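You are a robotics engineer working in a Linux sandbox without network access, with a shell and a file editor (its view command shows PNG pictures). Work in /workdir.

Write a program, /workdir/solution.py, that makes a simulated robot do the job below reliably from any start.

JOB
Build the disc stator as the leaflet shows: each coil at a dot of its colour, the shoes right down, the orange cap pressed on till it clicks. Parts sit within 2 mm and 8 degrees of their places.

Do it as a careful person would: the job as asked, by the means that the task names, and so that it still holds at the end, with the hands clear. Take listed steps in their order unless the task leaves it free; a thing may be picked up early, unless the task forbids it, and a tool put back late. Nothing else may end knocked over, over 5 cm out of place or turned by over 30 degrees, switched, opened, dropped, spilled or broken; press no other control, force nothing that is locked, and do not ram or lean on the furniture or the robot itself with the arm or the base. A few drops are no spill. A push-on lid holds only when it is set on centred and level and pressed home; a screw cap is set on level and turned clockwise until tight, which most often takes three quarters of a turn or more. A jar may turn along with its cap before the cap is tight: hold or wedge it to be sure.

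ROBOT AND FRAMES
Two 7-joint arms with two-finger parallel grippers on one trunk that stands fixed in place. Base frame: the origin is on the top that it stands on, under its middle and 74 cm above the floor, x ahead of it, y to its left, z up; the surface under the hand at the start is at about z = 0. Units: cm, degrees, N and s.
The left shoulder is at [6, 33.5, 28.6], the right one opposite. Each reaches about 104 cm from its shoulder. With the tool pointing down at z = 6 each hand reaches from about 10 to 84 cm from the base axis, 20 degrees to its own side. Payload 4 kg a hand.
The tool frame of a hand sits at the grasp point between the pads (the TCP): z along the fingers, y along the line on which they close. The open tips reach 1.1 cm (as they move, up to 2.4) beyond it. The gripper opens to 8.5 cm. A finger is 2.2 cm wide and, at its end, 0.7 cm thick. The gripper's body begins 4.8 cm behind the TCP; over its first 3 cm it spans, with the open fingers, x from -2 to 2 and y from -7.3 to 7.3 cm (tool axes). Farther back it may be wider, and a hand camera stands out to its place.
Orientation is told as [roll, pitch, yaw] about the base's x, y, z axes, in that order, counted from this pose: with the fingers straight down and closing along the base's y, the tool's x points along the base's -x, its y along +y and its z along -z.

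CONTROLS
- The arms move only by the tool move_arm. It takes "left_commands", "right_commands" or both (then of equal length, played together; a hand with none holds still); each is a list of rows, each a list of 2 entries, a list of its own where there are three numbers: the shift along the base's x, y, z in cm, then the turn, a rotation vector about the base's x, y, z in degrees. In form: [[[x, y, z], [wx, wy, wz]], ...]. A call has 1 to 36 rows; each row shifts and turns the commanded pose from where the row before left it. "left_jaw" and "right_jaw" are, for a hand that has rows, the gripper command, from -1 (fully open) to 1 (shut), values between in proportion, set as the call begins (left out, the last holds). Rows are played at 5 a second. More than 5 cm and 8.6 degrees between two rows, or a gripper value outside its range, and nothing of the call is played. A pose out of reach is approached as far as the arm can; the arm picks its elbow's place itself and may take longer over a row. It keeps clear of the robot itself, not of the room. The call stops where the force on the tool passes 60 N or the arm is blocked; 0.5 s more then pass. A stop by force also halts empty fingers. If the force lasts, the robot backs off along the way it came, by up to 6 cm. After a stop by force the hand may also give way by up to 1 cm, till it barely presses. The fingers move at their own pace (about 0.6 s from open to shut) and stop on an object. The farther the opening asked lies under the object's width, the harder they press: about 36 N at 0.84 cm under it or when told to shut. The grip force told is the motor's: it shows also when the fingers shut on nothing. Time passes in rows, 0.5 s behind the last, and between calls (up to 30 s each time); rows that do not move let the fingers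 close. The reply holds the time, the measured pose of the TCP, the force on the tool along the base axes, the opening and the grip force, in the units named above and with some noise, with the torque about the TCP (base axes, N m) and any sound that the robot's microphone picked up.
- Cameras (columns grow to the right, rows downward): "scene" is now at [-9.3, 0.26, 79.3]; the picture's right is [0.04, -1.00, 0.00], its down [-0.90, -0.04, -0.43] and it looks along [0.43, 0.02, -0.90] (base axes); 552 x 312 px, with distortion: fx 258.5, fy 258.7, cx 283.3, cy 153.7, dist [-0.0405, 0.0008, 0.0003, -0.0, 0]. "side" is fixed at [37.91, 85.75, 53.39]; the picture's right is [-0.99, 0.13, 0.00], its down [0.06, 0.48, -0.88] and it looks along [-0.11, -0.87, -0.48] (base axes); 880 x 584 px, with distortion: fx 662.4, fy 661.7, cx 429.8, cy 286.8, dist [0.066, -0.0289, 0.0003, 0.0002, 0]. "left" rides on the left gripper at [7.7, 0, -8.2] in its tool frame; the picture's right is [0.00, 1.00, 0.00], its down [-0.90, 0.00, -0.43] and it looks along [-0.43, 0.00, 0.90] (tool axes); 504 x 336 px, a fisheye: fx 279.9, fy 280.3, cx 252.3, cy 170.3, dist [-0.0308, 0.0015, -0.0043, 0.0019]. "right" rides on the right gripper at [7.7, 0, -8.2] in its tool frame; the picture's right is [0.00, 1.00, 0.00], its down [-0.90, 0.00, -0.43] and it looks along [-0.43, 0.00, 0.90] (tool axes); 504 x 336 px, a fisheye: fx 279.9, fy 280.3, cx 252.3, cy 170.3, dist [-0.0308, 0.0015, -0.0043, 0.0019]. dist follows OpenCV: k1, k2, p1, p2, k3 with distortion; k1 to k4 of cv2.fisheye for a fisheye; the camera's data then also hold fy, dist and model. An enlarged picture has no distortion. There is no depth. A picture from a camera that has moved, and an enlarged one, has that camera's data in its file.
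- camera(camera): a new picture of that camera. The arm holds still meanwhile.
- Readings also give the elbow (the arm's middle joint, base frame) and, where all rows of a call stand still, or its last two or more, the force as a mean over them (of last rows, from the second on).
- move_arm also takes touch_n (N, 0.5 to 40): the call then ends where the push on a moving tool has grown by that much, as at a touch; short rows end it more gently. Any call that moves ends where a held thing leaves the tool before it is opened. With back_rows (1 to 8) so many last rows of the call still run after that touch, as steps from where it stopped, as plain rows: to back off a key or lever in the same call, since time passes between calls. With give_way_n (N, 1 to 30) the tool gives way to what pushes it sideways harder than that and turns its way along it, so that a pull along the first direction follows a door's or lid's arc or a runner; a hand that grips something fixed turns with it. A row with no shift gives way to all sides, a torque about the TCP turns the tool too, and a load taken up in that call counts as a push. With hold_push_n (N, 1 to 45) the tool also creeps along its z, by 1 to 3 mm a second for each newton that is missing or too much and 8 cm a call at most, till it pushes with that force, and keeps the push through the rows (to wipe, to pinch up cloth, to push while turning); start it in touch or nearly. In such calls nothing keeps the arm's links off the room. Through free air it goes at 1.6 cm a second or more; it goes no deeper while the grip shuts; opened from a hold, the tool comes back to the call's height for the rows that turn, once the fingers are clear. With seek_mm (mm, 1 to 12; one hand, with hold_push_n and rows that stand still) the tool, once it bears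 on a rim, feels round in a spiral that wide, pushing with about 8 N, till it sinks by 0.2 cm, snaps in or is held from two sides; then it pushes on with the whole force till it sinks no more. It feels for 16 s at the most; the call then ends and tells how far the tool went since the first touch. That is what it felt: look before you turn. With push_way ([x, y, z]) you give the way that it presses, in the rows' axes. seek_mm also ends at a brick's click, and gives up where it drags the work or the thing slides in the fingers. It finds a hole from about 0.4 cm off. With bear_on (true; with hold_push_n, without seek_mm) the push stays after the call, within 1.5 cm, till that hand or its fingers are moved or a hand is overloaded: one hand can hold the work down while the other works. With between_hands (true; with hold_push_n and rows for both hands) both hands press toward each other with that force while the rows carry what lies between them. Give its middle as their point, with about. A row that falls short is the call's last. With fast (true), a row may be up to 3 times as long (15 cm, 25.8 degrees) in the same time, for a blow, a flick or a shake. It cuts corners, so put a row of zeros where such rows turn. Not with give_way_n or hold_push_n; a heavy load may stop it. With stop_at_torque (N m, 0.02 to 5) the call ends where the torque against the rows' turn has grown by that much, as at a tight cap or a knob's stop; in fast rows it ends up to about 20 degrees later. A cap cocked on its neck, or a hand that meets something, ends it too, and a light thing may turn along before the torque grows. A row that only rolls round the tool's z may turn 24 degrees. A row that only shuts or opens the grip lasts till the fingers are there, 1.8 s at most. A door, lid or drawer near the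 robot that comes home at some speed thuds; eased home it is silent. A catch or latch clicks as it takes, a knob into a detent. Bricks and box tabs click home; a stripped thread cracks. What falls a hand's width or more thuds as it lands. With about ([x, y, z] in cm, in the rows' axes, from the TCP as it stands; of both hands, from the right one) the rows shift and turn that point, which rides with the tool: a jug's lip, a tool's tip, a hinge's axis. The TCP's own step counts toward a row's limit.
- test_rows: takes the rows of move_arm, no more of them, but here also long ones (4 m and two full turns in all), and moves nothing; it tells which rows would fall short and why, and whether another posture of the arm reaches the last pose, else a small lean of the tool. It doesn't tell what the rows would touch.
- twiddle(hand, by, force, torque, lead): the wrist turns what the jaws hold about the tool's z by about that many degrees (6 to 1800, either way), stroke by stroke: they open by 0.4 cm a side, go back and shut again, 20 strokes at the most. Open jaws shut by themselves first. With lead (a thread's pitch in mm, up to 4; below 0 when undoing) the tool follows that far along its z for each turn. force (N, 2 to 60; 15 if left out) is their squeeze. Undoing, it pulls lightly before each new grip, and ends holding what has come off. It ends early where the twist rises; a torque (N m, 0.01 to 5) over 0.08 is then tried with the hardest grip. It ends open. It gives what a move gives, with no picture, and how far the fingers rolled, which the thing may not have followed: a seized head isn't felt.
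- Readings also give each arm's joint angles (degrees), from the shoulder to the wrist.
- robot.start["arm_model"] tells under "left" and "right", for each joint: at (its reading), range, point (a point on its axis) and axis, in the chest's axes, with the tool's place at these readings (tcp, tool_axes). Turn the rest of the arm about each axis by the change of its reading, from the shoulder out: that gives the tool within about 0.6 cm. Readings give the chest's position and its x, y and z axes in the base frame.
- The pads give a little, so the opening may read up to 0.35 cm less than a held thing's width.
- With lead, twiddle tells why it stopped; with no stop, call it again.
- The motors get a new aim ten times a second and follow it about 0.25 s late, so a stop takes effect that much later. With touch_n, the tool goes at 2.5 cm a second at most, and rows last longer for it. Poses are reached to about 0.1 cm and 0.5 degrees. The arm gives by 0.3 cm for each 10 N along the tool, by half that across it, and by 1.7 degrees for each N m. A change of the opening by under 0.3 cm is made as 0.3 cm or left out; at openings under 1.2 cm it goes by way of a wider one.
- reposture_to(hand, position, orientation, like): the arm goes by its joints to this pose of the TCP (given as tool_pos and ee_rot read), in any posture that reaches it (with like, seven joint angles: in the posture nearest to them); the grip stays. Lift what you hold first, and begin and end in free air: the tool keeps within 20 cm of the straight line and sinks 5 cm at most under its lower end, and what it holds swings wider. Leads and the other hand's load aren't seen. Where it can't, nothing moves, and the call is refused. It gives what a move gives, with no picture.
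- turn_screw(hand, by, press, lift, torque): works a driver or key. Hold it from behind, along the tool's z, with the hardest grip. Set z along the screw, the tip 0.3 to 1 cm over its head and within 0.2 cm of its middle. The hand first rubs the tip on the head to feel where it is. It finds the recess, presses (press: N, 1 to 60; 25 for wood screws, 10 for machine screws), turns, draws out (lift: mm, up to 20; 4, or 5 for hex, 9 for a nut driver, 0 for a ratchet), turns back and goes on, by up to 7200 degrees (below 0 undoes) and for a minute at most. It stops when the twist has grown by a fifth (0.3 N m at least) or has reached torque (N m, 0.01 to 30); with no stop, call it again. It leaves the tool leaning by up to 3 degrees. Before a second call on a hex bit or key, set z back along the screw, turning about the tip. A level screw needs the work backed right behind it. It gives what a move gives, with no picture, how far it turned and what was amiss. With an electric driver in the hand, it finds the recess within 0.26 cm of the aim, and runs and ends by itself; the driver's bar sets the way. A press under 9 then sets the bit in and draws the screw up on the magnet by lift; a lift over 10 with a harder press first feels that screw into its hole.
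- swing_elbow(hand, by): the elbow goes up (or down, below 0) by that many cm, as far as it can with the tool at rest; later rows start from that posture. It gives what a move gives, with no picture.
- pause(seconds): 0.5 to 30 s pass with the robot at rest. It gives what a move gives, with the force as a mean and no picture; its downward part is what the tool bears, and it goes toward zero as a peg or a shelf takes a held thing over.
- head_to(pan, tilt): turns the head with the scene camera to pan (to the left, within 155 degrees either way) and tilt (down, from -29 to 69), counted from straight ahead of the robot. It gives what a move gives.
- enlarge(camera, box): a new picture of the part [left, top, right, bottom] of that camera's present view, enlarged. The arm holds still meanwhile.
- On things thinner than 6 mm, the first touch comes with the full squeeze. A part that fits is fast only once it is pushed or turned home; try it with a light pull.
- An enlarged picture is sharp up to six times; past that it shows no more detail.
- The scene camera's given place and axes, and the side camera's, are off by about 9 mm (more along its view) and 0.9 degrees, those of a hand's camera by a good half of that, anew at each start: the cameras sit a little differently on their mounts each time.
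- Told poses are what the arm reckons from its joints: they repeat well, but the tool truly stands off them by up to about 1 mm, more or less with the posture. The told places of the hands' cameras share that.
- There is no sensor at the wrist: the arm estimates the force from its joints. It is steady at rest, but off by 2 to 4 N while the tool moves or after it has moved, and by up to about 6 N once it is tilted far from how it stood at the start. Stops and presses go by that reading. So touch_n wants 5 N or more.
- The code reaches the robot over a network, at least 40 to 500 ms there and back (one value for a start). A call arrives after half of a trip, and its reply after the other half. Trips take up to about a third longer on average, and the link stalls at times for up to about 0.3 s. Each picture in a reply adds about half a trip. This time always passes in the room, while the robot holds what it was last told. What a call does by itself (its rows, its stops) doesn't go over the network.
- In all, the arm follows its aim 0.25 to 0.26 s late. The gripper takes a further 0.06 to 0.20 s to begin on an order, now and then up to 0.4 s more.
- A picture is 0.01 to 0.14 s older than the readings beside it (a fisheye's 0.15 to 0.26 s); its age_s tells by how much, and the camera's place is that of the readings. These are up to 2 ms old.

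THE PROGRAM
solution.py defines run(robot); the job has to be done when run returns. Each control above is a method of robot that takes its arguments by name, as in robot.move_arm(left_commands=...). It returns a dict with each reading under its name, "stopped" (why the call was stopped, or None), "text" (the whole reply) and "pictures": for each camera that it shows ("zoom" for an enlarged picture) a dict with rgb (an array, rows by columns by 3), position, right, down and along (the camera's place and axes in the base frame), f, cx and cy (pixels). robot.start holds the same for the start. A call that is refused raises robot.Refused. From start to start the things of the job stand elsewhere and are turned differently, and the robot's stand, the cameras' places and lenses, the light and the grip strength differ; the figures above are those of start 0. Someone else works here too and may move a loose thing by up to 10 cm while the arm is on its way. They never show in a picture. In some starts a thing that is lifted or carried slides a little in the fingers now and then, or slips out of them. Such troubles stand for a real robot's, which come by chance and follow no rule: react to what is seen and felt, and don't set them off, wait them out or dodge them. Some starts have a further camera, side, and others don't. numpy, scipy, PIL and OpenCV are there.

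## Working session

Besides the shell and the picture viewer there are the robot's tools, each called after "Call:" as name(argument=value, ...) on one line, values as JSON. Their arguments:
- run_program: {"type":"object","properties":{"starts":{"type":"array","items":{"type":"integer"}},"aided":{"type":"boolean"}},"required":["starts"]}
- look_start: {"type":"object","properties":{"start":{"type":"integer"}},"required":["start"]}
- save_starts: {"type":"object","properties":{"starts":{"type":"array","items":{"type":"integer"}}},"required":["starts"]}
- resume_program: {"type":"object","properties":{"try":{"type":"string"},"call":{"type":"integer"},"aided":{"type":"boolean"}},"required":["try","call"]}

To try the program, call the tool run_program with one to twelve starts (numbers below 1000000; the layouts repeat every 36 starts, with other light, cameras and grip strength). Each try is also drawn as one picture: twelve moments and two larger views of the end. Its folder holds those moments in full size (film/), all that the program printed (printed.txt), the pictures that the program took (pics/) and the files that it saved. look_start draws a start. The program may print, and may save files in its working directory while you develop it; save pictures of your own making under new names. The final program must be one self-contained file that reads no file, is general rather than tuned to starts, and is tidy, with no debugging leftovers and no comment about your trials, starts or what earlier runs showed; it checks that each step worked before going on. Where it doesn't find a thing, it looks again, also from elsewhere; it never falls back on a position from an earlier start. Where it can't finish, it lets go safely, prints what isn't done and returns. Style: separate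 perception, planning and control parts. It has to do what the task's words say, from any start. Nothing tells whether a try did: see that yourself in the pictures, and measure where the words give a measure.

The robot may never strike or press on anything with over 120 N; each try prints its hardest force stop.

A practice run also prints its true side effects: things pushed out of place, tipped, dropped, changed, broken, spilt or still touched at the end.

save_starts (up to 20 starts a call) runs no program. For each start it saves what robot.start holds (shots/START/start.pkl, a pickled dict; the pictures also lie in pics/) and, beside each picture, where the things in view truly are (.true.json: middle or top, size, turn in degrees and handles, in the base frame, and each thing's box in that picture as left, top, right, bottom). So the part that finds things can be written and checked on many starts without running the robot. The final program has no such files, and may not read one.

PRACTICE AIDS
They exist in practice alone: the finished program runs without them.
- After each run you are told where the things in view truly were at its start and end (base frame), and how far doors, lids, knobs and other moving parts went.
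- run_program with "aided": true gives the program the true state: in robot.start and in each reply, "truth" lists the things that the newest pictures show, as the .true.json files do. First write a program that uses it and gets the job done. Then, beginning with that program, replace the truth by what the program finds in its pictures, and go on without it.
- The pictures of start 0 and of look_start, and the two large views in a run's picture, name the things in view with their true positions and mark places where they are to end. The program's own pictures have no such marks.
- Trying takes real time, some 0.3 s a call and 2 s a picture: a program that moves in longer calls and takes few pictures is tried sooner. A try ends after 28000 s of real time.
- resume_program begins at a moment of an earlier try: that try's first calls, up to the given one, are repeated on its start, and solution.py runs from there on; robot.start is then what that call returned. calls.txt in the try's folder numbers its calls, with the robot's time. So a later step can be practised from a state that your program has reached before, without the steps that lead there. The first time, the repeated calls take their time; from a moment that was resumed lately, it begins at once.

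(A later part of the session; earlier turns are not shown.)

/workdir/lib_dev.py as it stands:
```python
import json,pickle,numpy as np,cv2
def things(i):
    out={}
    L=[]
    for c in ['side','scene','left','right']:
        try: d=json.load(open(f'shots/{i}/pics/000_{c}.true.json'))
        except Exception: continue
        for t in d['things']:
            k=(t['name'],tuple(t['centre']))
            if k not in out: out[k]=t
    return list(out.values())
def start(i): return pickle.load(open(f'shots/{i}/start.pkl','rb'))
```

View /tmp/m0.png

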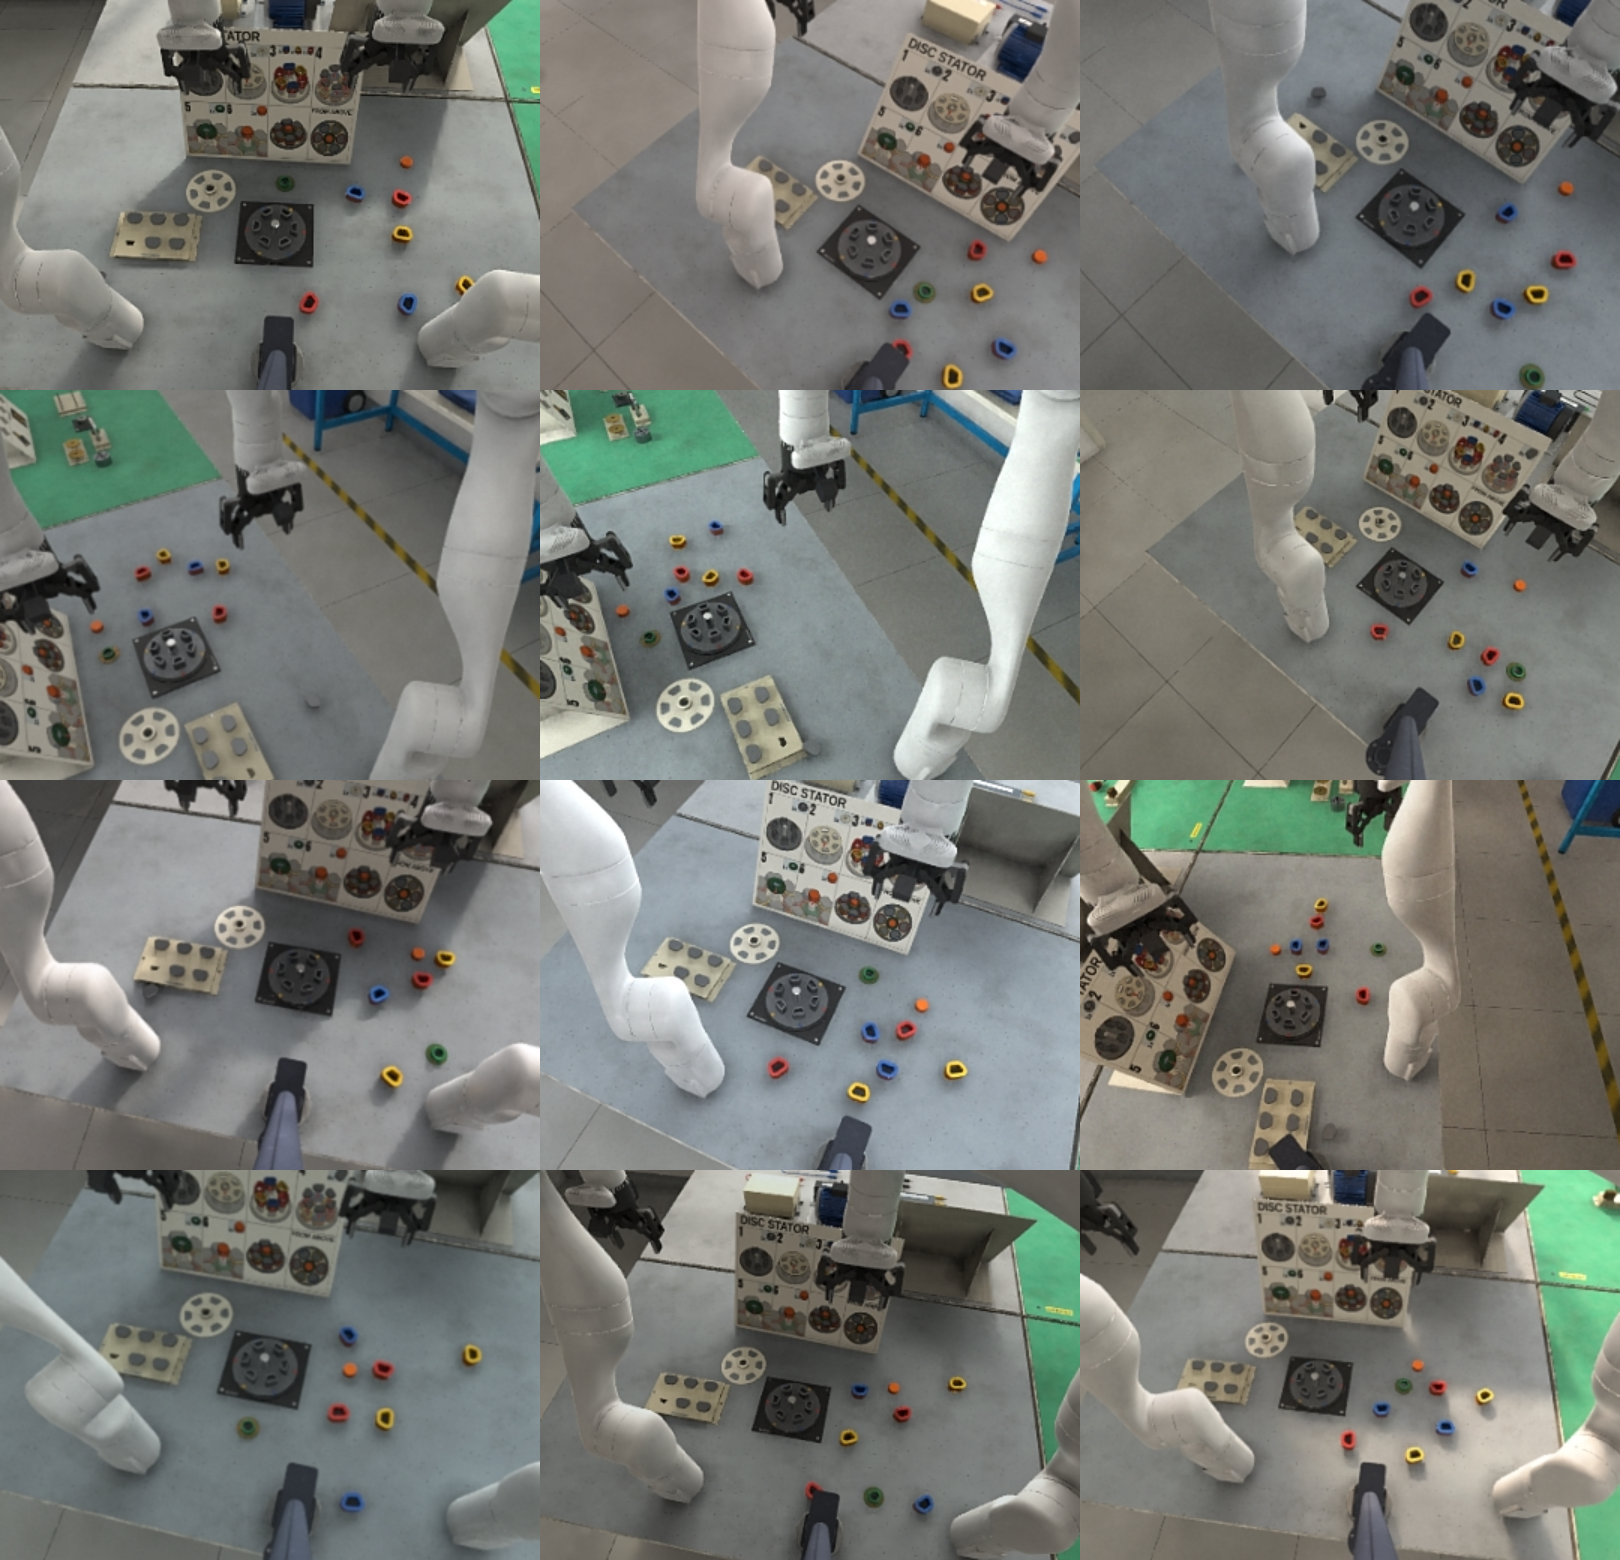

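View /tmp/m1.png

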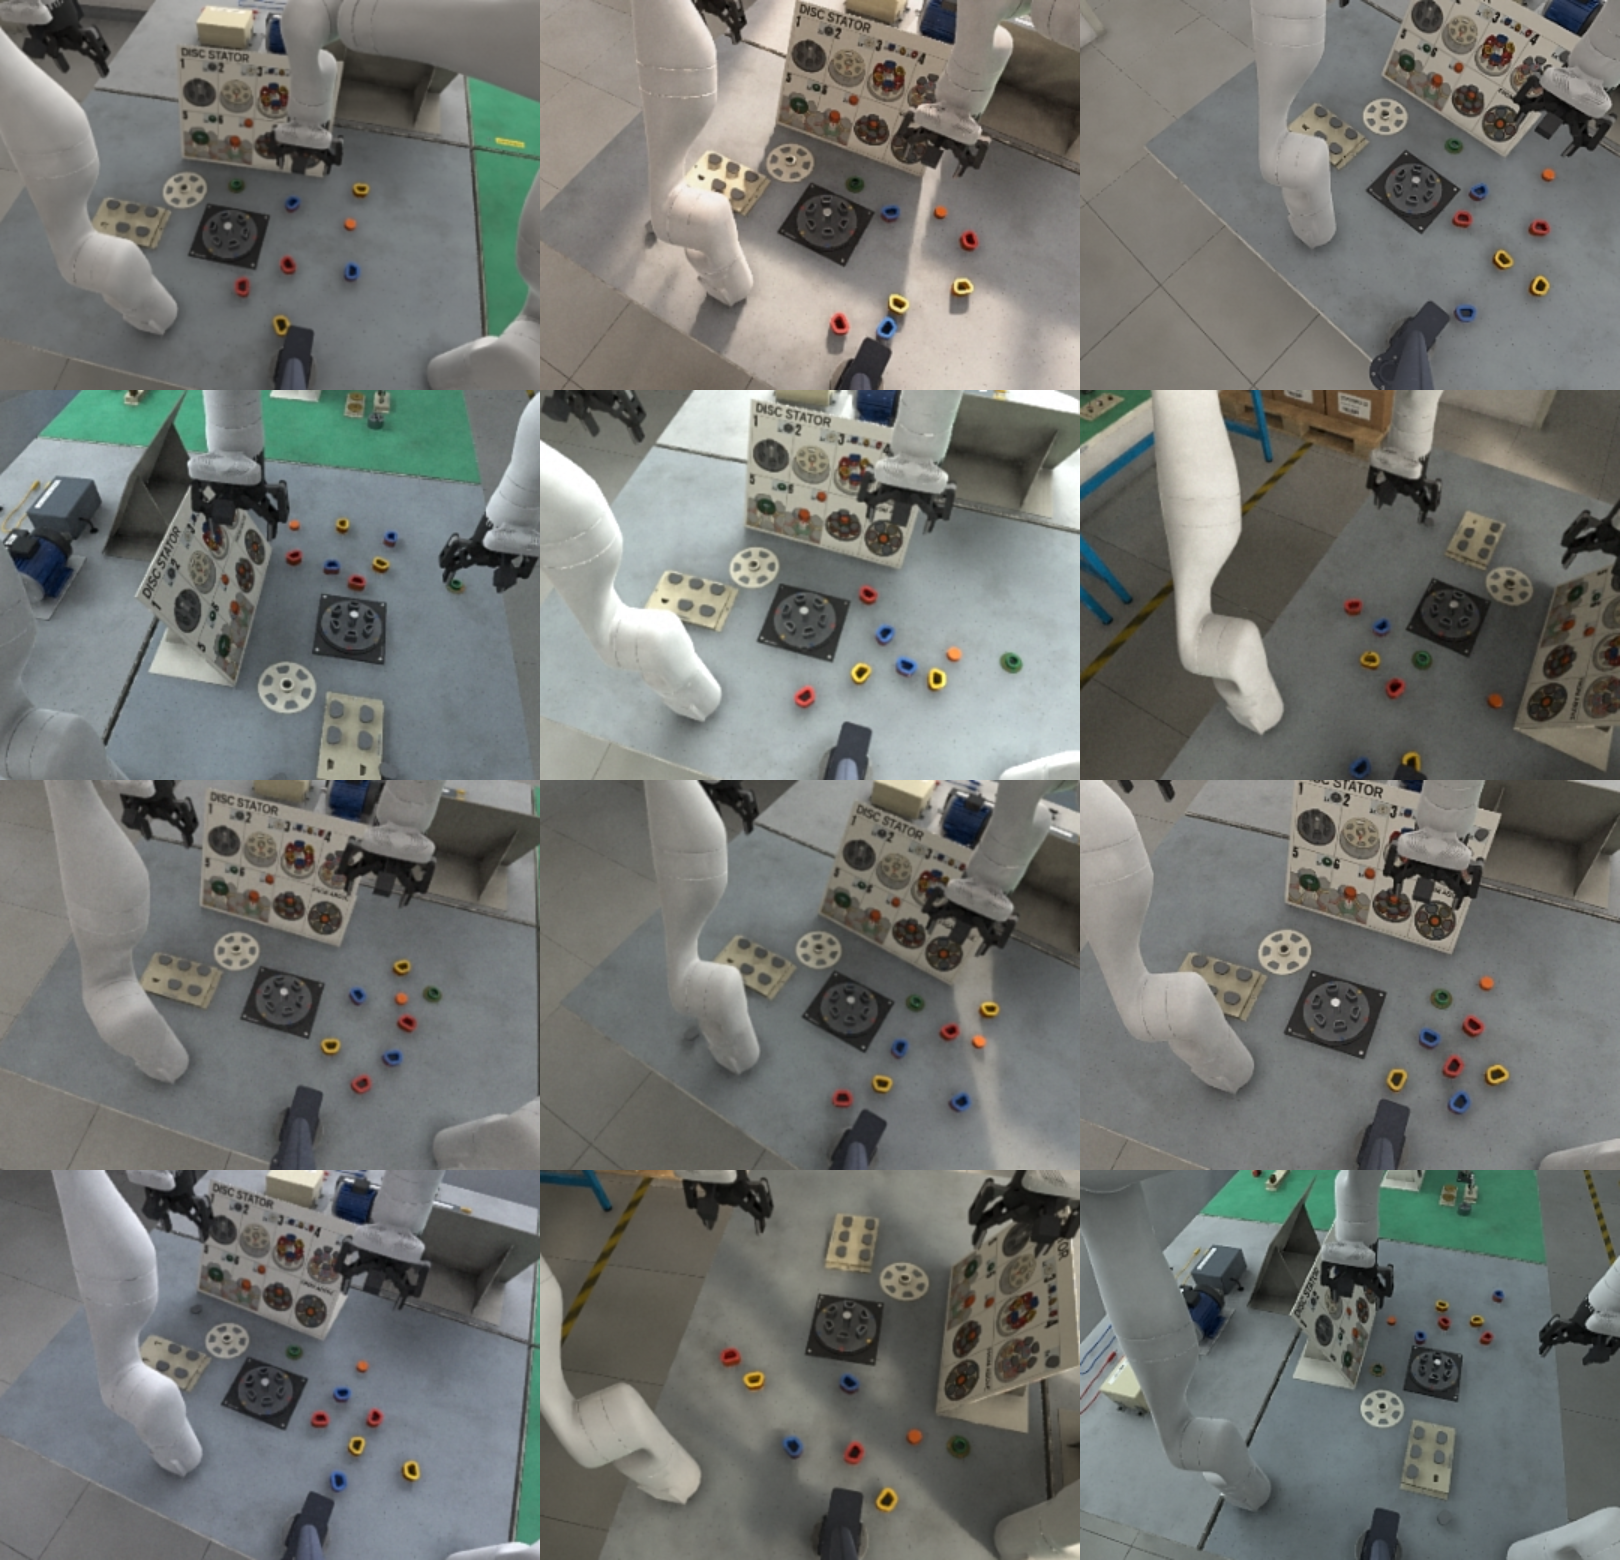

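```bash
cd /workdir; python3 -c "
from lib_dev import *
ab={'blue coil':'B','red coil':'R','yellow coil':'Y','connection ring':'ring','insulating disc':'disc','leaflet':'leaf','lock cap':'cap','pole shoe':'s','toothed stator yoke':'YOKE'}
for i in range(36):
    T=things(i)
    o=[]
    for t in sorted(T,key=lambda t:t['name']):
        n=ab.get(t['name'],t['name']); c=t['centre']
        if n=='s' and c[2]==1.3 and t['yaw'] in(0,90,-90): continue
        o.append(f\"{n}({c[0]:.0f},{c[1]:.0f}\"+(f\",z{c[2]}\" if n=='s' else '')+(f\",y{t['yaw']:.0f}\" if n in('disc','leaf','YOKE') else '')+(f\",T{t['tilt']}\" if t['tilt'] else '')+')')
    print(i,len(T),' '.join(o))
"
```

```text
0 16 B(14,-26) B(40,-17) ring(43,0) disc(40,18,y-73) leaf(59,5,y-91) cap(50,-30) s(16,40,z0.9) R(13,-6) R(39,-27) Y(30,-27) Y(18,-40)
1 16 B(23,-17) B(17,4) ring(24,2) disc(35,34,y-73) leaf(55,14,y-87) cap(47,-14) s(12,54,z0.9) R(10,-1) R(39,-2) Y(12,-11) Y(31,-8)
2 16 B(20,-9) B(38,2) ring(13,-20) disc(35,34,y-73) cap(52,-5) s(35,54,z0.9) s(11,53,z0.9) R(11,5) R(36,-13) YOKE(24,17,y-90) Y(20,0) Y(26,-12)
3 16 B(77,-19) B(66,-3) ring(60,8) disc(36,5,y17) leaf(56,26,y-2) cap(69,9) s(28,-28,z0.9) R(59,-19) R(82,-6) Y(74,-26) Y(86,-13)
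4 16 B(86,-17) B(66,0) ring(56,8) disc(36,5,y17) leaf(58,27,y2) cap(67,12) s(16,-15,z0.9,T3) R(64,-18) R(72,-4) Y(68,-10) Y(85,-6)
5 16 B(18,-8) B(44,10) ring(28,-14) disc(42,38,y-75) cap(49,-3) s(25,59,z1.3) R(15,18) R(27,-7) YOKE(29,22,y-90) Y(25,2) Y(21,-16)
6 16 B(13,-39) B(28,-16) ring(17,-30) disc(40,18,y-73) leaf(60,-4,y-93) cap(41,-24) s(19,34,z0.9) R(42,-10) R(34,-26) Y(10,-21) Y(40,-31)
7 16 B(21,-2) B(28,4) ring(42,10) disc(40,38,y-73) cap(39,-4) s(14,40,z0.9) R(13,19) R(32,-3) YOKE(29,22,y-90) Y(15,2) Y(27,-15)
8 16 B(45,-39) B(50,-33) ring(35,-51) disc(29,-1,y-28) leaf(54,2,y-48) cap(53,-29) s(11,4,z1.3) s(15,0,z1.3) s(19,-4,z1.3) s(4,-9,z0.9) s(11,-4,z1.3) s(15,-8,z1.3) R(25,-37) R(54,-44) Y(42,-30) Y(58,-49)
9 16 B(5,-10) B(40,-4) ring(15,12) disc(40,28,y-73) leaf(60,22,y-90) cap(32,-6) s(20,46,z0.9,T3) R(22,-5) R(34,-13) Y(22,-14) Y(41,-32)
10 16 B(11,-22) B(37,-4) ring(10,-11) disc(40,28,y-79) cap(40,-13) s(12,46,z0.9) R(9,3) R(32,-16) YOKE(29,12,y-90) Y(23,-3) Y(44,-30)
11 16 B(21,-17) B(24,-1) ring(32,-6) disc(42,34,y-75) cap(38,-9) s(7,41,z0.9) R(15,7) R(32,-15) YOKE(29,17,y-90) Y(13,-10) Y(31,-27)
12 16 B(25,-10) B(41,8) ring(45,25) disc(40,38,y-76) cap(39,-8) s(24,61,z1.1,T52) R(16,15) R(24,6) YOKE(29,22,y-90) Y(9,4) Y(50,-9)
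13 16 B(13,-1) B(38,10) ring(42,21) disc(40,38,y-73) cap(44,-0) s(8,56,z0.9) R(9,8) R(40,-9) YOKE(29,22,y-90) Y(19,-1) Y(29,-11)
14 16 B(13,-5) B(39,9) ring(47,22) disc(42,42,y-81) cap(55,-1) s(12,49,z0.9) R(30,8) R(41,-7) YOKE(29,22,y-90) Y(28,-5) Y(28,-14)
15 16 B(84,-14) B(70,0) ring(71,-31) disc(35,6,y21) cap(85,12) s(15,5,z0.9) s(20,-15,z0.9,T3) R(66,-6) R(72,10) YOKE(53,-6,y0) Y(73,-12) Y(87,-1)
16 16 B(24,-7) B(30,-1) ring(32,-29) disc(40,34,y-73) cap(30,-17) s(16,55,z0.9) R(12,11) R(39,5) YOKE(29,17,y-90) Y(20,2) Y(23,-14)
17 16 B(5,9) B(35,19) ring(33,7) disc(63,-5,y-168) leaf(48,-25,y-180) cap(31,-10) s(73,22,z0.9) R(37,27) R(23,10) Y(27,18) Y(10,0)
18 16 B(22,-17) B(36,-6) ring(42,-24) disc(40,28,y-73) leaf(60,23,y-93) cap(38,-16) s(18,53,z0.9) R(14,-11) R(32,-19) Y(20,-2) Y(47,-15)
19 16 B(22,-15) B(26,2) ring(40,4) disc(41,33,y-81) cap(38,-14) s(4,45,z0.9) R(9,7) R(36,-7) YOKE(29,17,y-90) Y(16,2) Y(47,-13)
20 16 B(13,-12) B(24,-3) ring(35,-3) disc(35,34,y-73) leaf(57,18,y-92) cap(41,-12) s(18,56,z0.9,T52) R(20,-9) R(30,-11) Y(14,1) Y(21,-17)
21 16 B(14,-3) B(36,4) ring(44,20) disc(40,38,y-73) leaf(61,34,y-94) cap(46,1) s(46,51,z0.9) s(20,62,z0.9) R(27,6) R(32,-6) Y(24,-4) Y(23,-17)
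22 16 B(16,12) B(32,3) ring(22,-21) disc(64,-6,y-164) leaf(49,-26,y177) cap(23,-12) R(34,30) R(17,-0) Y(29,23) Y(9,-8)
23 16 B(91,-24) B(65,0) ring(50,11) disc(37,7,y16) leaf(62,26,y1) cap(70,11) s(11,-13,z0.9) R(70,-20) R(73,-7) Y(77,-17) Y(81,-5)
24 16 B(7,-13) B(42,1) ring(17,-5) disc(40,28,y-73) cap(45,-5) s(24,51,z0.9,T52) R(26,-4) R(31,-15) YOKE(29,12,y-90) Y(23,-12) Y(42,-13)
25 16 B(9,-19) B(33,3) ring(46,18) disc(42,36,y-68) cap(39,3) s(41,51,z0.9) R(12,9) R(26,-1) YOKE(29,17,y-90) Y(15,2) Y(35,-4)
26 16 B(94,-8) B(66,11) ring(71,-17) disc(34,8,y8) leaf(58,26,y0) cap(73,5) s(16,4,z0.9) s(20,-24,z0.9) s(24,-16,z0.9,T52) R(61,-24) R(79,4) Y(68,-8) Y(78,-8)
27 16 B(18,-35) B(32,-14) ring(43,-3) disc(40,18,y-73) leaf(61,8,y-88) cap(48,-25) s(34,36,z1.0,T3) s(21,46,z0.9) R(14,-4) R(36,-26) Y(12,-18) Y(35,-38)
28 16 B(31,-22) B(39,10) ring(49,-7) disc(40,38,y-73) leaf(59,28,y-90) cap(39,-2) s(18,67,z0.9) R(17,8) R(27,-6) Y(27,1) Y(34,-10)
29 16 B(25,-10) B(32,-2) ring(43,-22) disc(41,29,y-77) cap(57,-6) s(29,50,z0.9,T52) s(15,39,z0.9) R(12,6) R(40,-5) YOKE(29,12,y-90) Y(24,-2) Y(33,-23)
30 16 B(24,-7) B(20,6) ring(44,20) disc(40,38,y-77) cap(43,8) s(16,49,z0.9) R(14,6) R(38,5) YOKE(29,22,y-90) Y(26,2) Y(22,-18)
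31 16 B(8,-23) B(34,8) ring(31,-20) disc(32,27,y-91) leaf(51,8,y-90) cap(31,-1) R(8,-8) R(21,-9) Y(15,-1) Y(17,-19)
32 16 B(10,-6) B(27,1) ring(25,-10) disc(43,33,y-89) cap(41,-9) s(22,56,z0.9) R(11,7) R(41,0) YOKE(29,17,y-90) Y(18,-0) Y(38,-16)
33 16 B(84,-16) B(71,-8) ring(54,-21) disc(37,6,y16) leaf(60,26,y3) cap(70,0) s(19,-22,z0.9) R(65,-19) R(77,-15) Y(68,-27) Y(81,9)
34 16 B(6,-9) B(15,19) ring(43,3) disc(40,34,y-73) cap(48,-8) s(42,53,z0.9) s(16,52,z0.9) R(11,10) R(23,-10) YOKE(29,17,y-90) Y(15,-2) Y(22,-3)
35 16 B(7,-9) B(36,10) ring(24,-23) disc(35,38,y-73) leaf(55,21,y-89) cap(31,3) s(33,59,z0.9) s(24,64,z0.9) R(11,12) R(21,-7) Y(18,7) Y(36,-8)
```

```bash
cd /workdir; cat > solution.py <<'E'
import numpy as np, cv2, pickle
def run(robot):
    s=robot.start
    r=robot.move_arm(left_commands=[[[-2,4,1],[0,0,0]]]*5, right_commands=[[[-2,-4,1],[0,0,0]]]*5)
    print(r['text']); print(r.keys()); print(r['pictures'].keys())
    robot.camera(camera='scene')
    robot.enlarge(camera='scene',box=[205,10,355,115])
    robot.enlarge(camera='scene',box=[215,15,290,65])
    robot.enlarge(camera='scene',box=[280,15,355,65])
    robot.enlarge(camera='scene',box=[215,60,290,112])
    robot.enlarge(camera='scene',box=[280,60,355,112])
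    robot.enlarge(camera='scene',box=[245,125,330,185])
    robot.enlarge(camera='side',box=[340,260,490,370])
    robot.enlarge(camera='side',box=[280,340,430,440])
    robot.enlarge(camera='side',box=[390,380,540,520])
    robot.enlarge(camera='side',box=[530,470,650,550])
    robot.enlarge(camera='side',box=[260,210,420,340])
E
```

```text
(no output)
```

Call:
run_program(starts=[0], aided=true)

```text
start 0: the program ran to its end; ended at 13 s after 13 calls; force stops 0; side effects: none; picture: runs/003_start0/film.png
truly, at the start (base frame, cm): insulating disc middle [40.0, 18.5, 0.7], turned -73.0 degrees; red coil middle [12.6, -6.0, 1.1], turned 61.0 degrees; pole shoe middle [30.6, 35.0, 1.3], turned 0.0 degrees; yellow coil middle [29.8, -26.8, 1.1], turned 172.0 degrees; pole shoe middle [30.6, 29.5, 1.3], turned 0.0 degrees; blue coil middle [13.6, -26.5, 1.1], turned -112.0 degrees; pole shoe middle [30.6, 24.0, 1.3], turned 0.0 degrees; red coil middle [39.2, -27.4, 1.1], turned -29.0 degrees; pole shoe middle [15.7, 40.3, 0.9], turned -122.0 degrees; yellow coil middle [17.9, -39.6, 1.1], turned -53.0 degrees; pole shoe middle [24.6, 29.5, 1.3], turned 0.0 degrees; blue coil middle [40.2, -16.6, 1.1], turned 161.0 degrees; pole shoe middle [24.6, 24.0, 1.3], turned 0.0 degrees; connection ring middle [42.9, 0.4, 0.7], turned -12.0 degrees; lock cap middle [50.4, -30.0, 0.8], turned -129.0 degrees; leaflet middle [59.3, 5.1, 13.3], turned -91.0 degrees
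truly, at the end (base frame, cm): insulating disc middle [40.0, 18.5, 0.7], turned -73.0 degrees; red coil middle [12.6, -6.0, 1.1], turned 61.0 degrees; pole shoe middle [30.6, 35.0, 1.3], turned 0.0 degrees; yellow coil middle [29.8, -26.8, 1.1], turned 172.0 degrees; pole shoe middle [30.6, 29.5, 1.3], turned 0.0 degrees; blue coil middle [13.6, -26.5, 1.1], turned -112.0 degrees; pole shoe middle [30.6, 24.0, 1.3], turned 0.0 degrees; red coil middle [39.2, -27.4, 1.1], turned -29.0 degrees; pole shoe middle [15.7, 40.3, 0.9], turned -122.0 degrees; yellow coil middle [17.9, -39.6, 1.1], turned -53.0 degrees; pole shoe middle [24.6, 29.5, 1.3], turned 0.0 degrees; blue coil middle [40.2, -16.6, 1.1], turned 161.0 degrees; pole shoe middle [24.6, 24.0, 1.3], turned 0.0 degrees; connection ring middle [42.9, 0.4, 0.7], turned -12.0 degrees; lock cap middle [50.4, -30.0, 0.8], turned -129.0 degrees
time: 4.6
left_tool_pos: [33.72, 34.17, 34.57]
left_ee_rot: [-0.3, -0.2, -0.1]
left_force: [-1.4, -1.5, 1.9]
left_torque: [0.32, -0.33, -0.08]
left_opening: 8.5
left_grip_force: 0.0
left_joint angles: [-75.6, 33.5, -113.8, 102.4, 30.3, 91.8, 139.0]
left_elbow: [10.3, 55.39, 64.0]
right_tool_pos: [33.27, -35.64, 37.13]
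right_ee_rot: [0.3, -0.3, 0.0]
right_force: [-0.2, -0.9, -1.7]
right_torque: [0.41, 0.08, 0.03]
right_opening: 8.5
right_grip_force: 0.1
right_joint angles: [-78.1, 34.1, -116.9, 98.6, 30.2, 96.9, 140.8]
right_elbow: [9.29, -55.89, 63.69]
left joints allow a turn about the tool's z of: [70.0, -360.0]
right joints allow a turn about the tool's z of: [360.0, -60.0]
chest position: [-0.0, 0.0, 28.59]
chest axes: [[1.0, 0.0, 0.0], [0.0, 1.0, 0.0], [0.0, 0.0, 1.0]]
head pan, tilt: [2.2, 64.3]
dict_keys(['stopped', 'text', 'time', 'left_tool_pos', 'left_ee_rot', 'left_force', 'left_torque', 'left_opening', 'left_grip_force', 'left_joint angles', 'left_elbow', 'right_tool_pos', 'right_ee_rot', 'right_force', 'right_torque', 'right_opening', 'right_grip_force', 'right_joint angles', 'right_elbow', "left joints allow a turn about the tool's z of", "right joints allow a turn about the tool's z of", 'chest position', 'chest axes', 'head pan, tilt', 'truth', 'pictures'])
dict_keys([])
```

```bash
cd /workdir; ls runs/003_start0 runs/003_start0/pics; cat runs/003_start0/calls.txt; cat runs/003_start0/pics/004*.json; python3 -c "
import cv2,glob
for f in sorted(glob.glob('runs/003_start0/pics/*.png')): print(f,cv2.imread(f).shape)"
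```

```text
runs/003_start0:
calls.txt
film
film.png
pics
printed.txt
solution.py

runs/003_start0/pics:
000_left.json
000_left.png
000_right.json
000_right.png
000_scene.json
000_scene.png
000_side.json
000_side.png
002_scene.json
002_scene.png
003_zoom.json
003_zoom.png
004_zoom.json
004_zoom.png
005_zoom.json
005_zoom.png
006_zoom.json
006_zoom.png
007_zoom.json
007_zoom.png
008_zoom.json
008_zoom.png
009_zoom.json
009_zoom.png
011_zoom.json
011_zoom.png
012_zoom.json
012_zoom.png
013_zoom.json
013_zoom.png
014_zoom.json
014_zoom.png
1 4.6 s move_arm
2 5.0 s camera
3 5.7 s enlarge
4 6.4 s enlarge
5 7.2 s enlarge
6 7.8 s enlarge
7 8.5 s enlarge
8 9.3 s enlarge
9 10.0 s enlarge
10 10.8 s enlarge
11 11.5 s enlarge
12 12.1 s enlarge
13 12.8 s enlarge
{"position": [-9.3, 0.26, 79.3], "right": [0.0388, -0.9992, 0.0], "down": [-0.9006, -0.035, -0.4332], "along": [0.4328, 0.0168, -0.9013], "f": 1573.6, "cx": 466.4, "cy": 856.9, "age_s": 0.084}runs/003_start0/pics/000_left.png (336, 504, 3)
runs/003_start0/pics/000_right.png (336, 504, 3)
runs/003_start0/pics/000_scene.png (312, 552, 3)
runs/003_start0/pics/000_side.png (584, 880, 3)
runs/003_start0/pics/002_scene.png (312, 552, 3)
runs/003_start0/pics/003_zoom.png (315, 552, 3)
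runs/003_start0/pics/004_zoom.png (315, 552, 3)
runs/003_start0/pics/005_zoom.png (315, 552, 3)
runs/003_start0/pics/006_zoom.png (315, 552, 3)
runs/003_start0/pics/007_zoom.png (315, 552, 3)
runs/003_start0/pics/008_zoom.png (315, 552, 3)
runs/003_start0/pics/009_zoom.png (580, 880, 3)
runs/003_start0/pics/011_zoom.png (580, 880, 3)
runs/003_start0/pics/012_zoom.png (580, 880, 3)
runs/003_start0/pics/013_zoom.png (580, 880, 3)
runs/003_start0/pics/014_zoom.png (580, 880, 3)
```

```bash
cd /workdir; cat >> lib_dev.py <<'E'
def mosaic(files,out,cols=2,w=None):
    ims=[cv2.imread(f) if isinstance(f,str) else f for f in files]
    if w: ims=[cv2.resize(i,(w,int(i.shape[0]*w/i.shape[1])),interpolation=cv2.INTER_CUBIC if w>i.shape[1] else cv2.INTER_AREA) for i in ims]
    H=max(i.shape[0] for i in ims);W=max(i.shape[1] for i in ims)
    rows=(len(ims)+cols-1)//cols
    M=np.zeros((rows*H,cols*W,3),np.uint8)
    for k,i in enumerate(ims):
        if i.ndim==2: i=cv2.cvtColor(i,cv2.COLOR_GRAY2BGR)
        M[k//cols*H:k//cols*H+i.shape[0],k%cols*W:k%cols*W+i.shape[1]]=i
    cv2.imwrite(out,M)
E
python3 -c "
from lib_dev import *
p='runs/003_start0/pics/%03d_zoom.png'
mosaic([p%i for i in (4,5,6,7,3,8)],'/tmp/a.png',2,800)
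mosaic([p%i for i in (9,11,12,13)],'/tmp/b.png',2,800)
"
```

```text
(no output)
```

View /tmp/a.png

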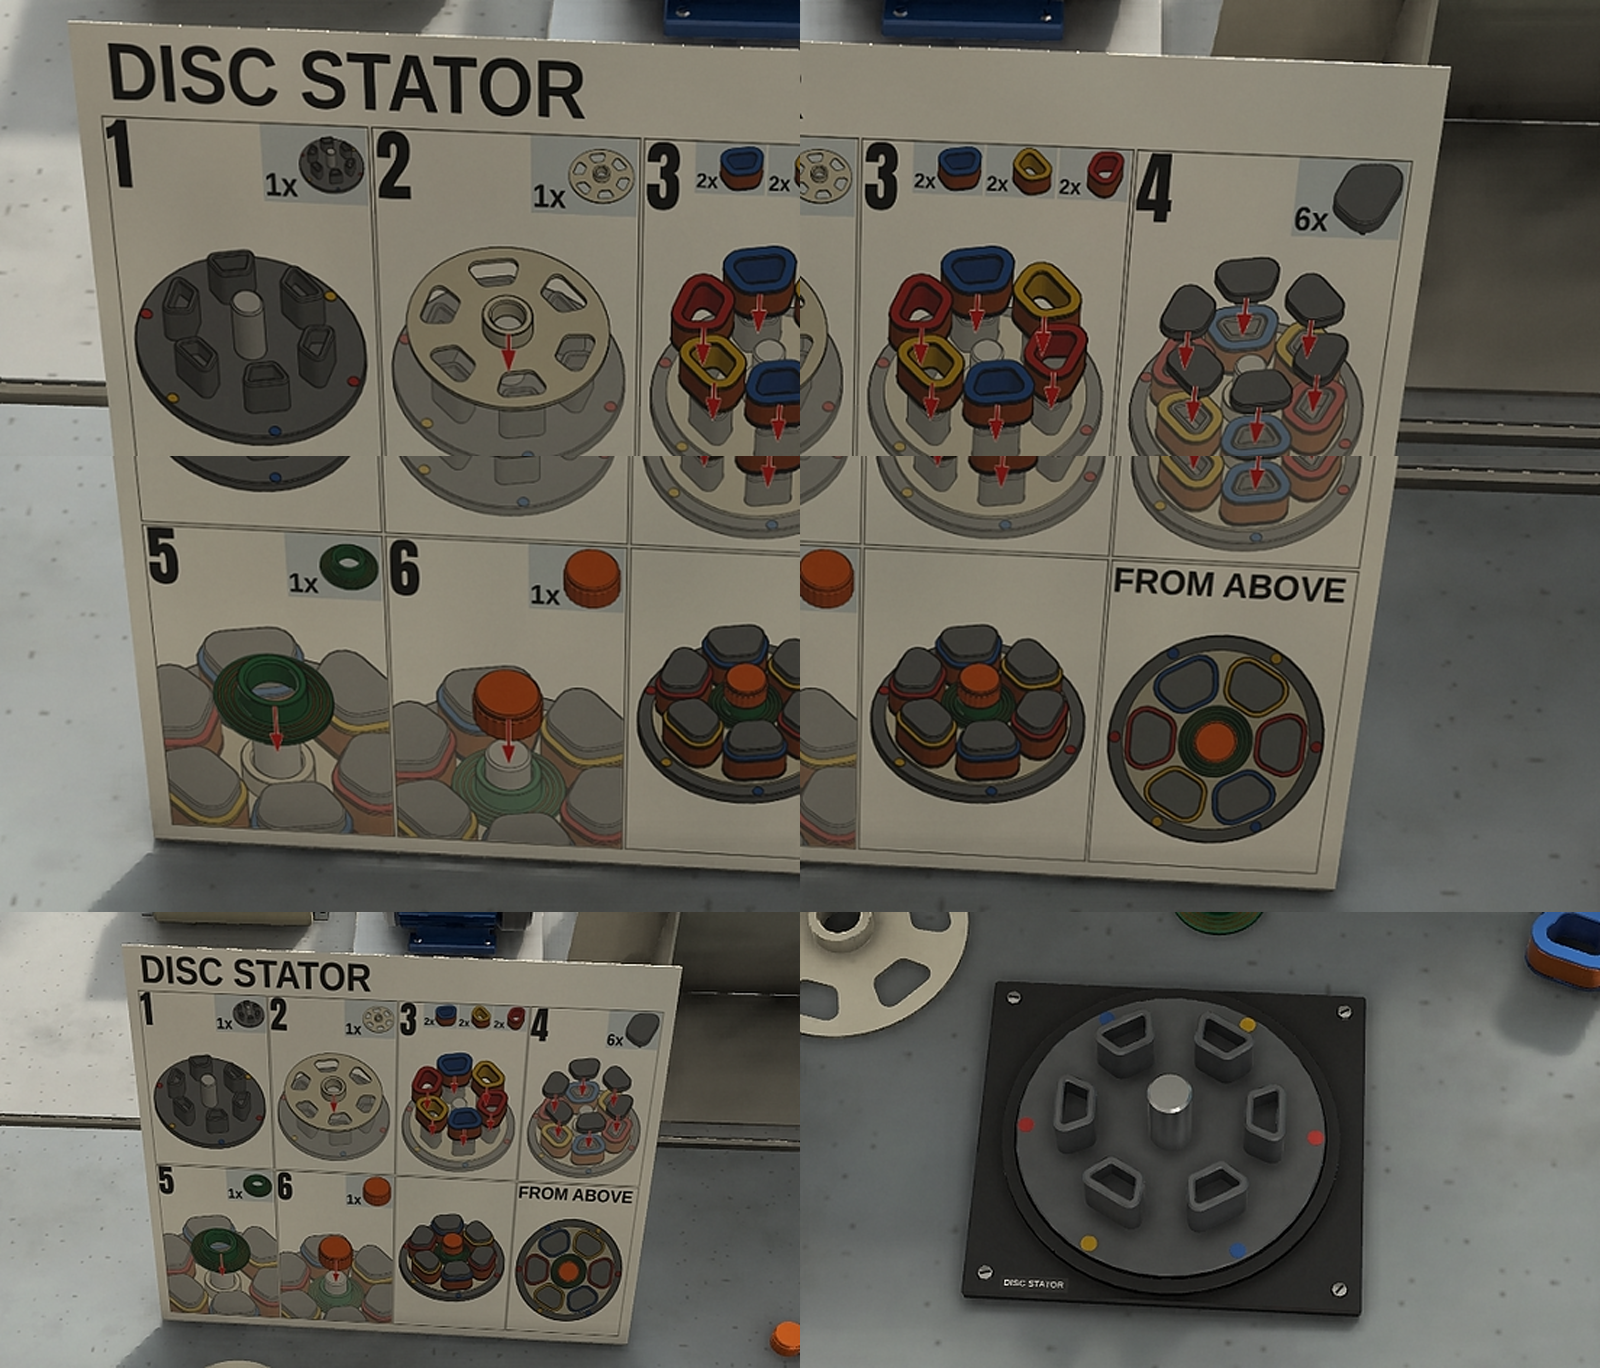

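View /tmp/b.png

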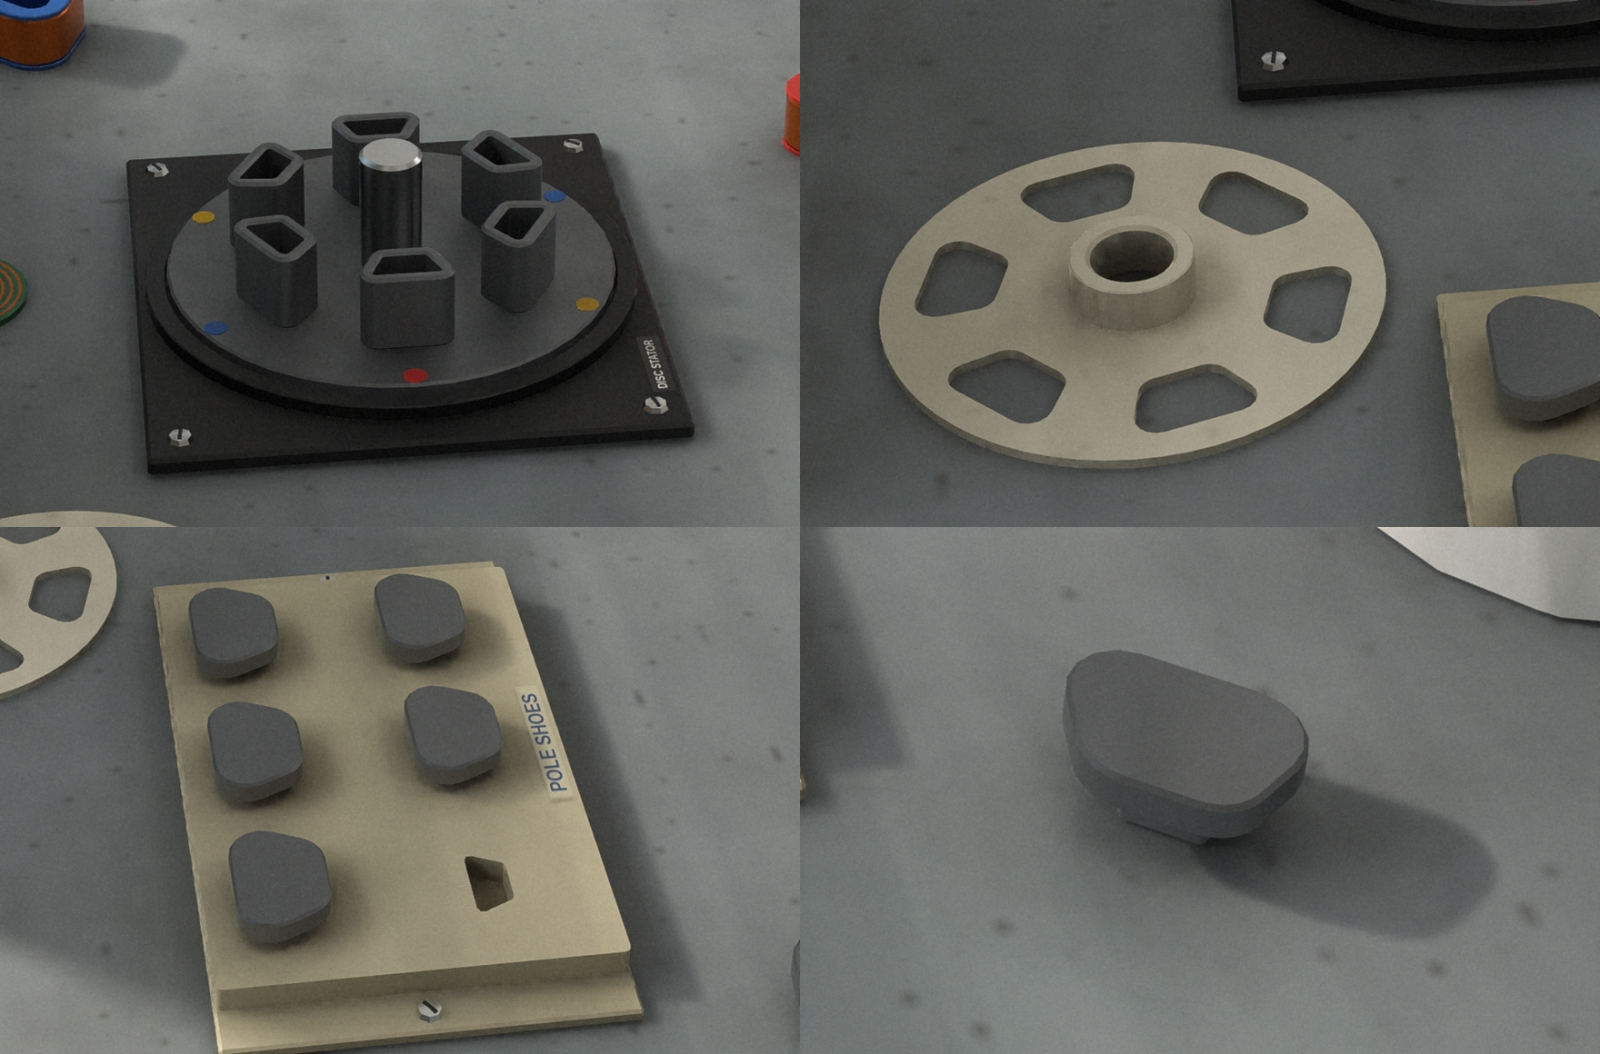

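```bash
cd /workdir; mkdir -p dev
cat > dev/base.py <<'E'
import numpy as np, cv2, pickle, time
from scipy.spatial.transform import Rotation as Rot
R0=np.diag([-1.,1,-1])
def Rz(a): return Rot.from_euler('z',a,degrees=True).as_matrix()
def Ry(a): return Rot.from_euler('y',a,degrees=True).as_matrix()
def Rx(a): return Rot.from_euler('x',a,degrees=True).as_matrix()
class B:
    def __init__(s,robot):
        s.r=robot; s.st=robot.start; s.log=[]
    def pose(s,h):
        return np.array(s.st[h+'_tool_pos']), Rot.from_euler('xyz',s.st[h+'_ee_rot'],degrees=True).as_matrix()@R0
    def go(s,h,p,R=None,jaw=None,step=3.5,**kw):
        p0,Ra=s.pose(h)
        if R is None: R=Ra
        w=Rot.from_matrix(R@Ra.T).as_rotvec(degrees=True); d=np.array(p)-p0
        n=int(max(1,np.ceil(np.linalg.norm(d)/step),np.ceil(np.linalg.norm(w)/8)))
        a={h+'_commands':[[list(map(float,d/n)),list(map(float,w/n))]]*n}
        if jaw is not None: a[h+'_jaw']=jaw
        s.st=s.r.move_arm(**a,**kw)
        p1,R1=s.pose(h)
        print(h,'t',s.st['time'],'goal',np.round(p,2),'err',np.round(p1-p,2),np.round(Rot.from_matrix(R1@R.T).as_rotvec(degrees=True),1),'F',s.st[h+'_force'],'open',s.st[h+'_opening'],s.st[h+'_grip_force'],s.st['stopped'] or '')
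        return s.st
    def shot(s,cam,tag,pt=None,half=None):
        if pt is None:
            r=s.r.camera(camera=cam); pic=r['pictures'][cam]
        else:
            c=s.camdata(cam); q=np.array([c['right'],c['down'],c['along']])@(np.array(pt)-c['position'])
            u=proj(c,q); k=c['f']*half/np.linalg.norm(q); W,H=c['rgb'].shape[1::-1]
            k=max(k,H/12)
            box=[u[0]-k*W/H,u[1]-k,u[0]+k*W/H,u[1]+k]
            box=[int(max(0,box[0])),int(max(0,box[1])),int(min(W,box[2])),int(min(H,box[3]))]
            r=s.r.enlarge(camera=cam,box=box); pic=r['pictures']['zoom']; pic['box']=box
        s.log.append(dict(tag=tag,cam=cam,pic=pic,st={k:v for k,v in s.st.items() if k not in('pictures','text','arm_model')}))
        return pic
    def camdata(s,cam):
        c=dict(s.r.start['pictures'][cam])
        if cam in('left','right'):
            st=s.r.start
            p0=np.array(st[cam+'_tool_pos']); Ra=Rot.from_euler('xyz',st[cam+'_ee_rot'],degrees=True).as_matrix()@R0
            p,R=s.pose(cam); M=R@Ra.T
            c['position']=p+M@(c['position']-p0)
            for k in('right','down','along'): c[k]=M@c[k]
        return c
    def save(s): pickle.dump(s.log,open('log.pkl','wb'))
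def proj(c,q):
    x,y=q[0]/q[2],q[1]/q[2]
    if c.get('model')=='fisheye':
        r=np.hypot(x,y)+1e-9; t=np.arctan(r); d=c['dist']; k=t*(1+d[0]*t**2+d[1]*t**4+d[2]*t**6+d[3]*t**8)/r
    else: k=1
    return np.array([c['f']*x*k+c['cx'],c.get('fy',c['f'])*y*k+c['cy']])
def truth(robot,name): return [t for t in robot.start['truth']['things'] if t['name']==name] if isinstance(robot.start['truth'],dict) else [t for t in robot.start['truth'] if t['name']==name]
E
cat > dev/e1.py <<'E'
def run(robot):
    b=B(robot)
    Y=np.array([29.2,2.0,2.0])
    b.go('left',[33,40,32])
    h='right'
    b.go(h,[29,-5,20],R0)
    for yaw,z in[(0,14),(0,8),(60,12),(60,7),(120,12),(120,7),(-45,12),(-45,7)]:
        if yaw==-45 and z==12: b.go(h,[29.2,2,14],Rz(30)@R0)
        b.go(h,[29.2,2,z],Rz(yaw)@R0)
        if z>10: b.shot(h,'yoke_raw')
        b.shot(h,'yoke',Y,7.5)
    b.go(h,[29.2,2,14],R0)
    for name,p in[('coil',[29.8,-26.8,1.1]),('ring',[42.9,.4,.7]),('cap',[50.4,-30,.8])]:
        b.go(h,[p[0],p[1],14],R0)
        for yaw,z,dx in[(0,6,-4),(0,4.5,0),(60,5,0)]:
            b.go(h,[p[0]-dx,p[1],z],Rz(yaw)@R0)
            b.shot(h,name,p,2.8)
        b.go(h,[p[0],p[1],14],R0)
    b.go(h,[30,-30,25],R0)
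    h='left'
    b.go(h,[29.2,2,14],R0)
    for yaw,z in[(0,12),(-60,9),(-120,9),(45,9)]:
        if yaw==45: b.go(h,[29.2,2,14],Rz(-30)@R0)
        b.go(h,[29.2,2,z],Rz(yaw)@R0)
        b.shot(h,'yoke',Y,7.5)
    for name,p,half in[('disc',[40,18.5,.7],6.5),('trayshoe',[24.6,29.5,1.8],2.8),('shoe',[15.7,40.3,1],2.8)]:
        b.go(h,[p[0]+(4 if name=='shoe' else 0),p[1],14],Rz(-60 if name=='shoe' else 0)@R0)
        for yaw,z in([(0,9),(0,5),(-60,6)] if name!='shoe' else [(-90,9),(-90,5),(-150,5)]):
            b.go(h,[p[0],p[1],z],Rz(yaw)@R0)
            b.shot(h,name,p,half)
        b.go(h,[p[0],p[1],14])
    print(b.st['text'])
    b.save()
E
cat dev/base.py dev/e1.py > solution.py
```

```text
(no output)
```

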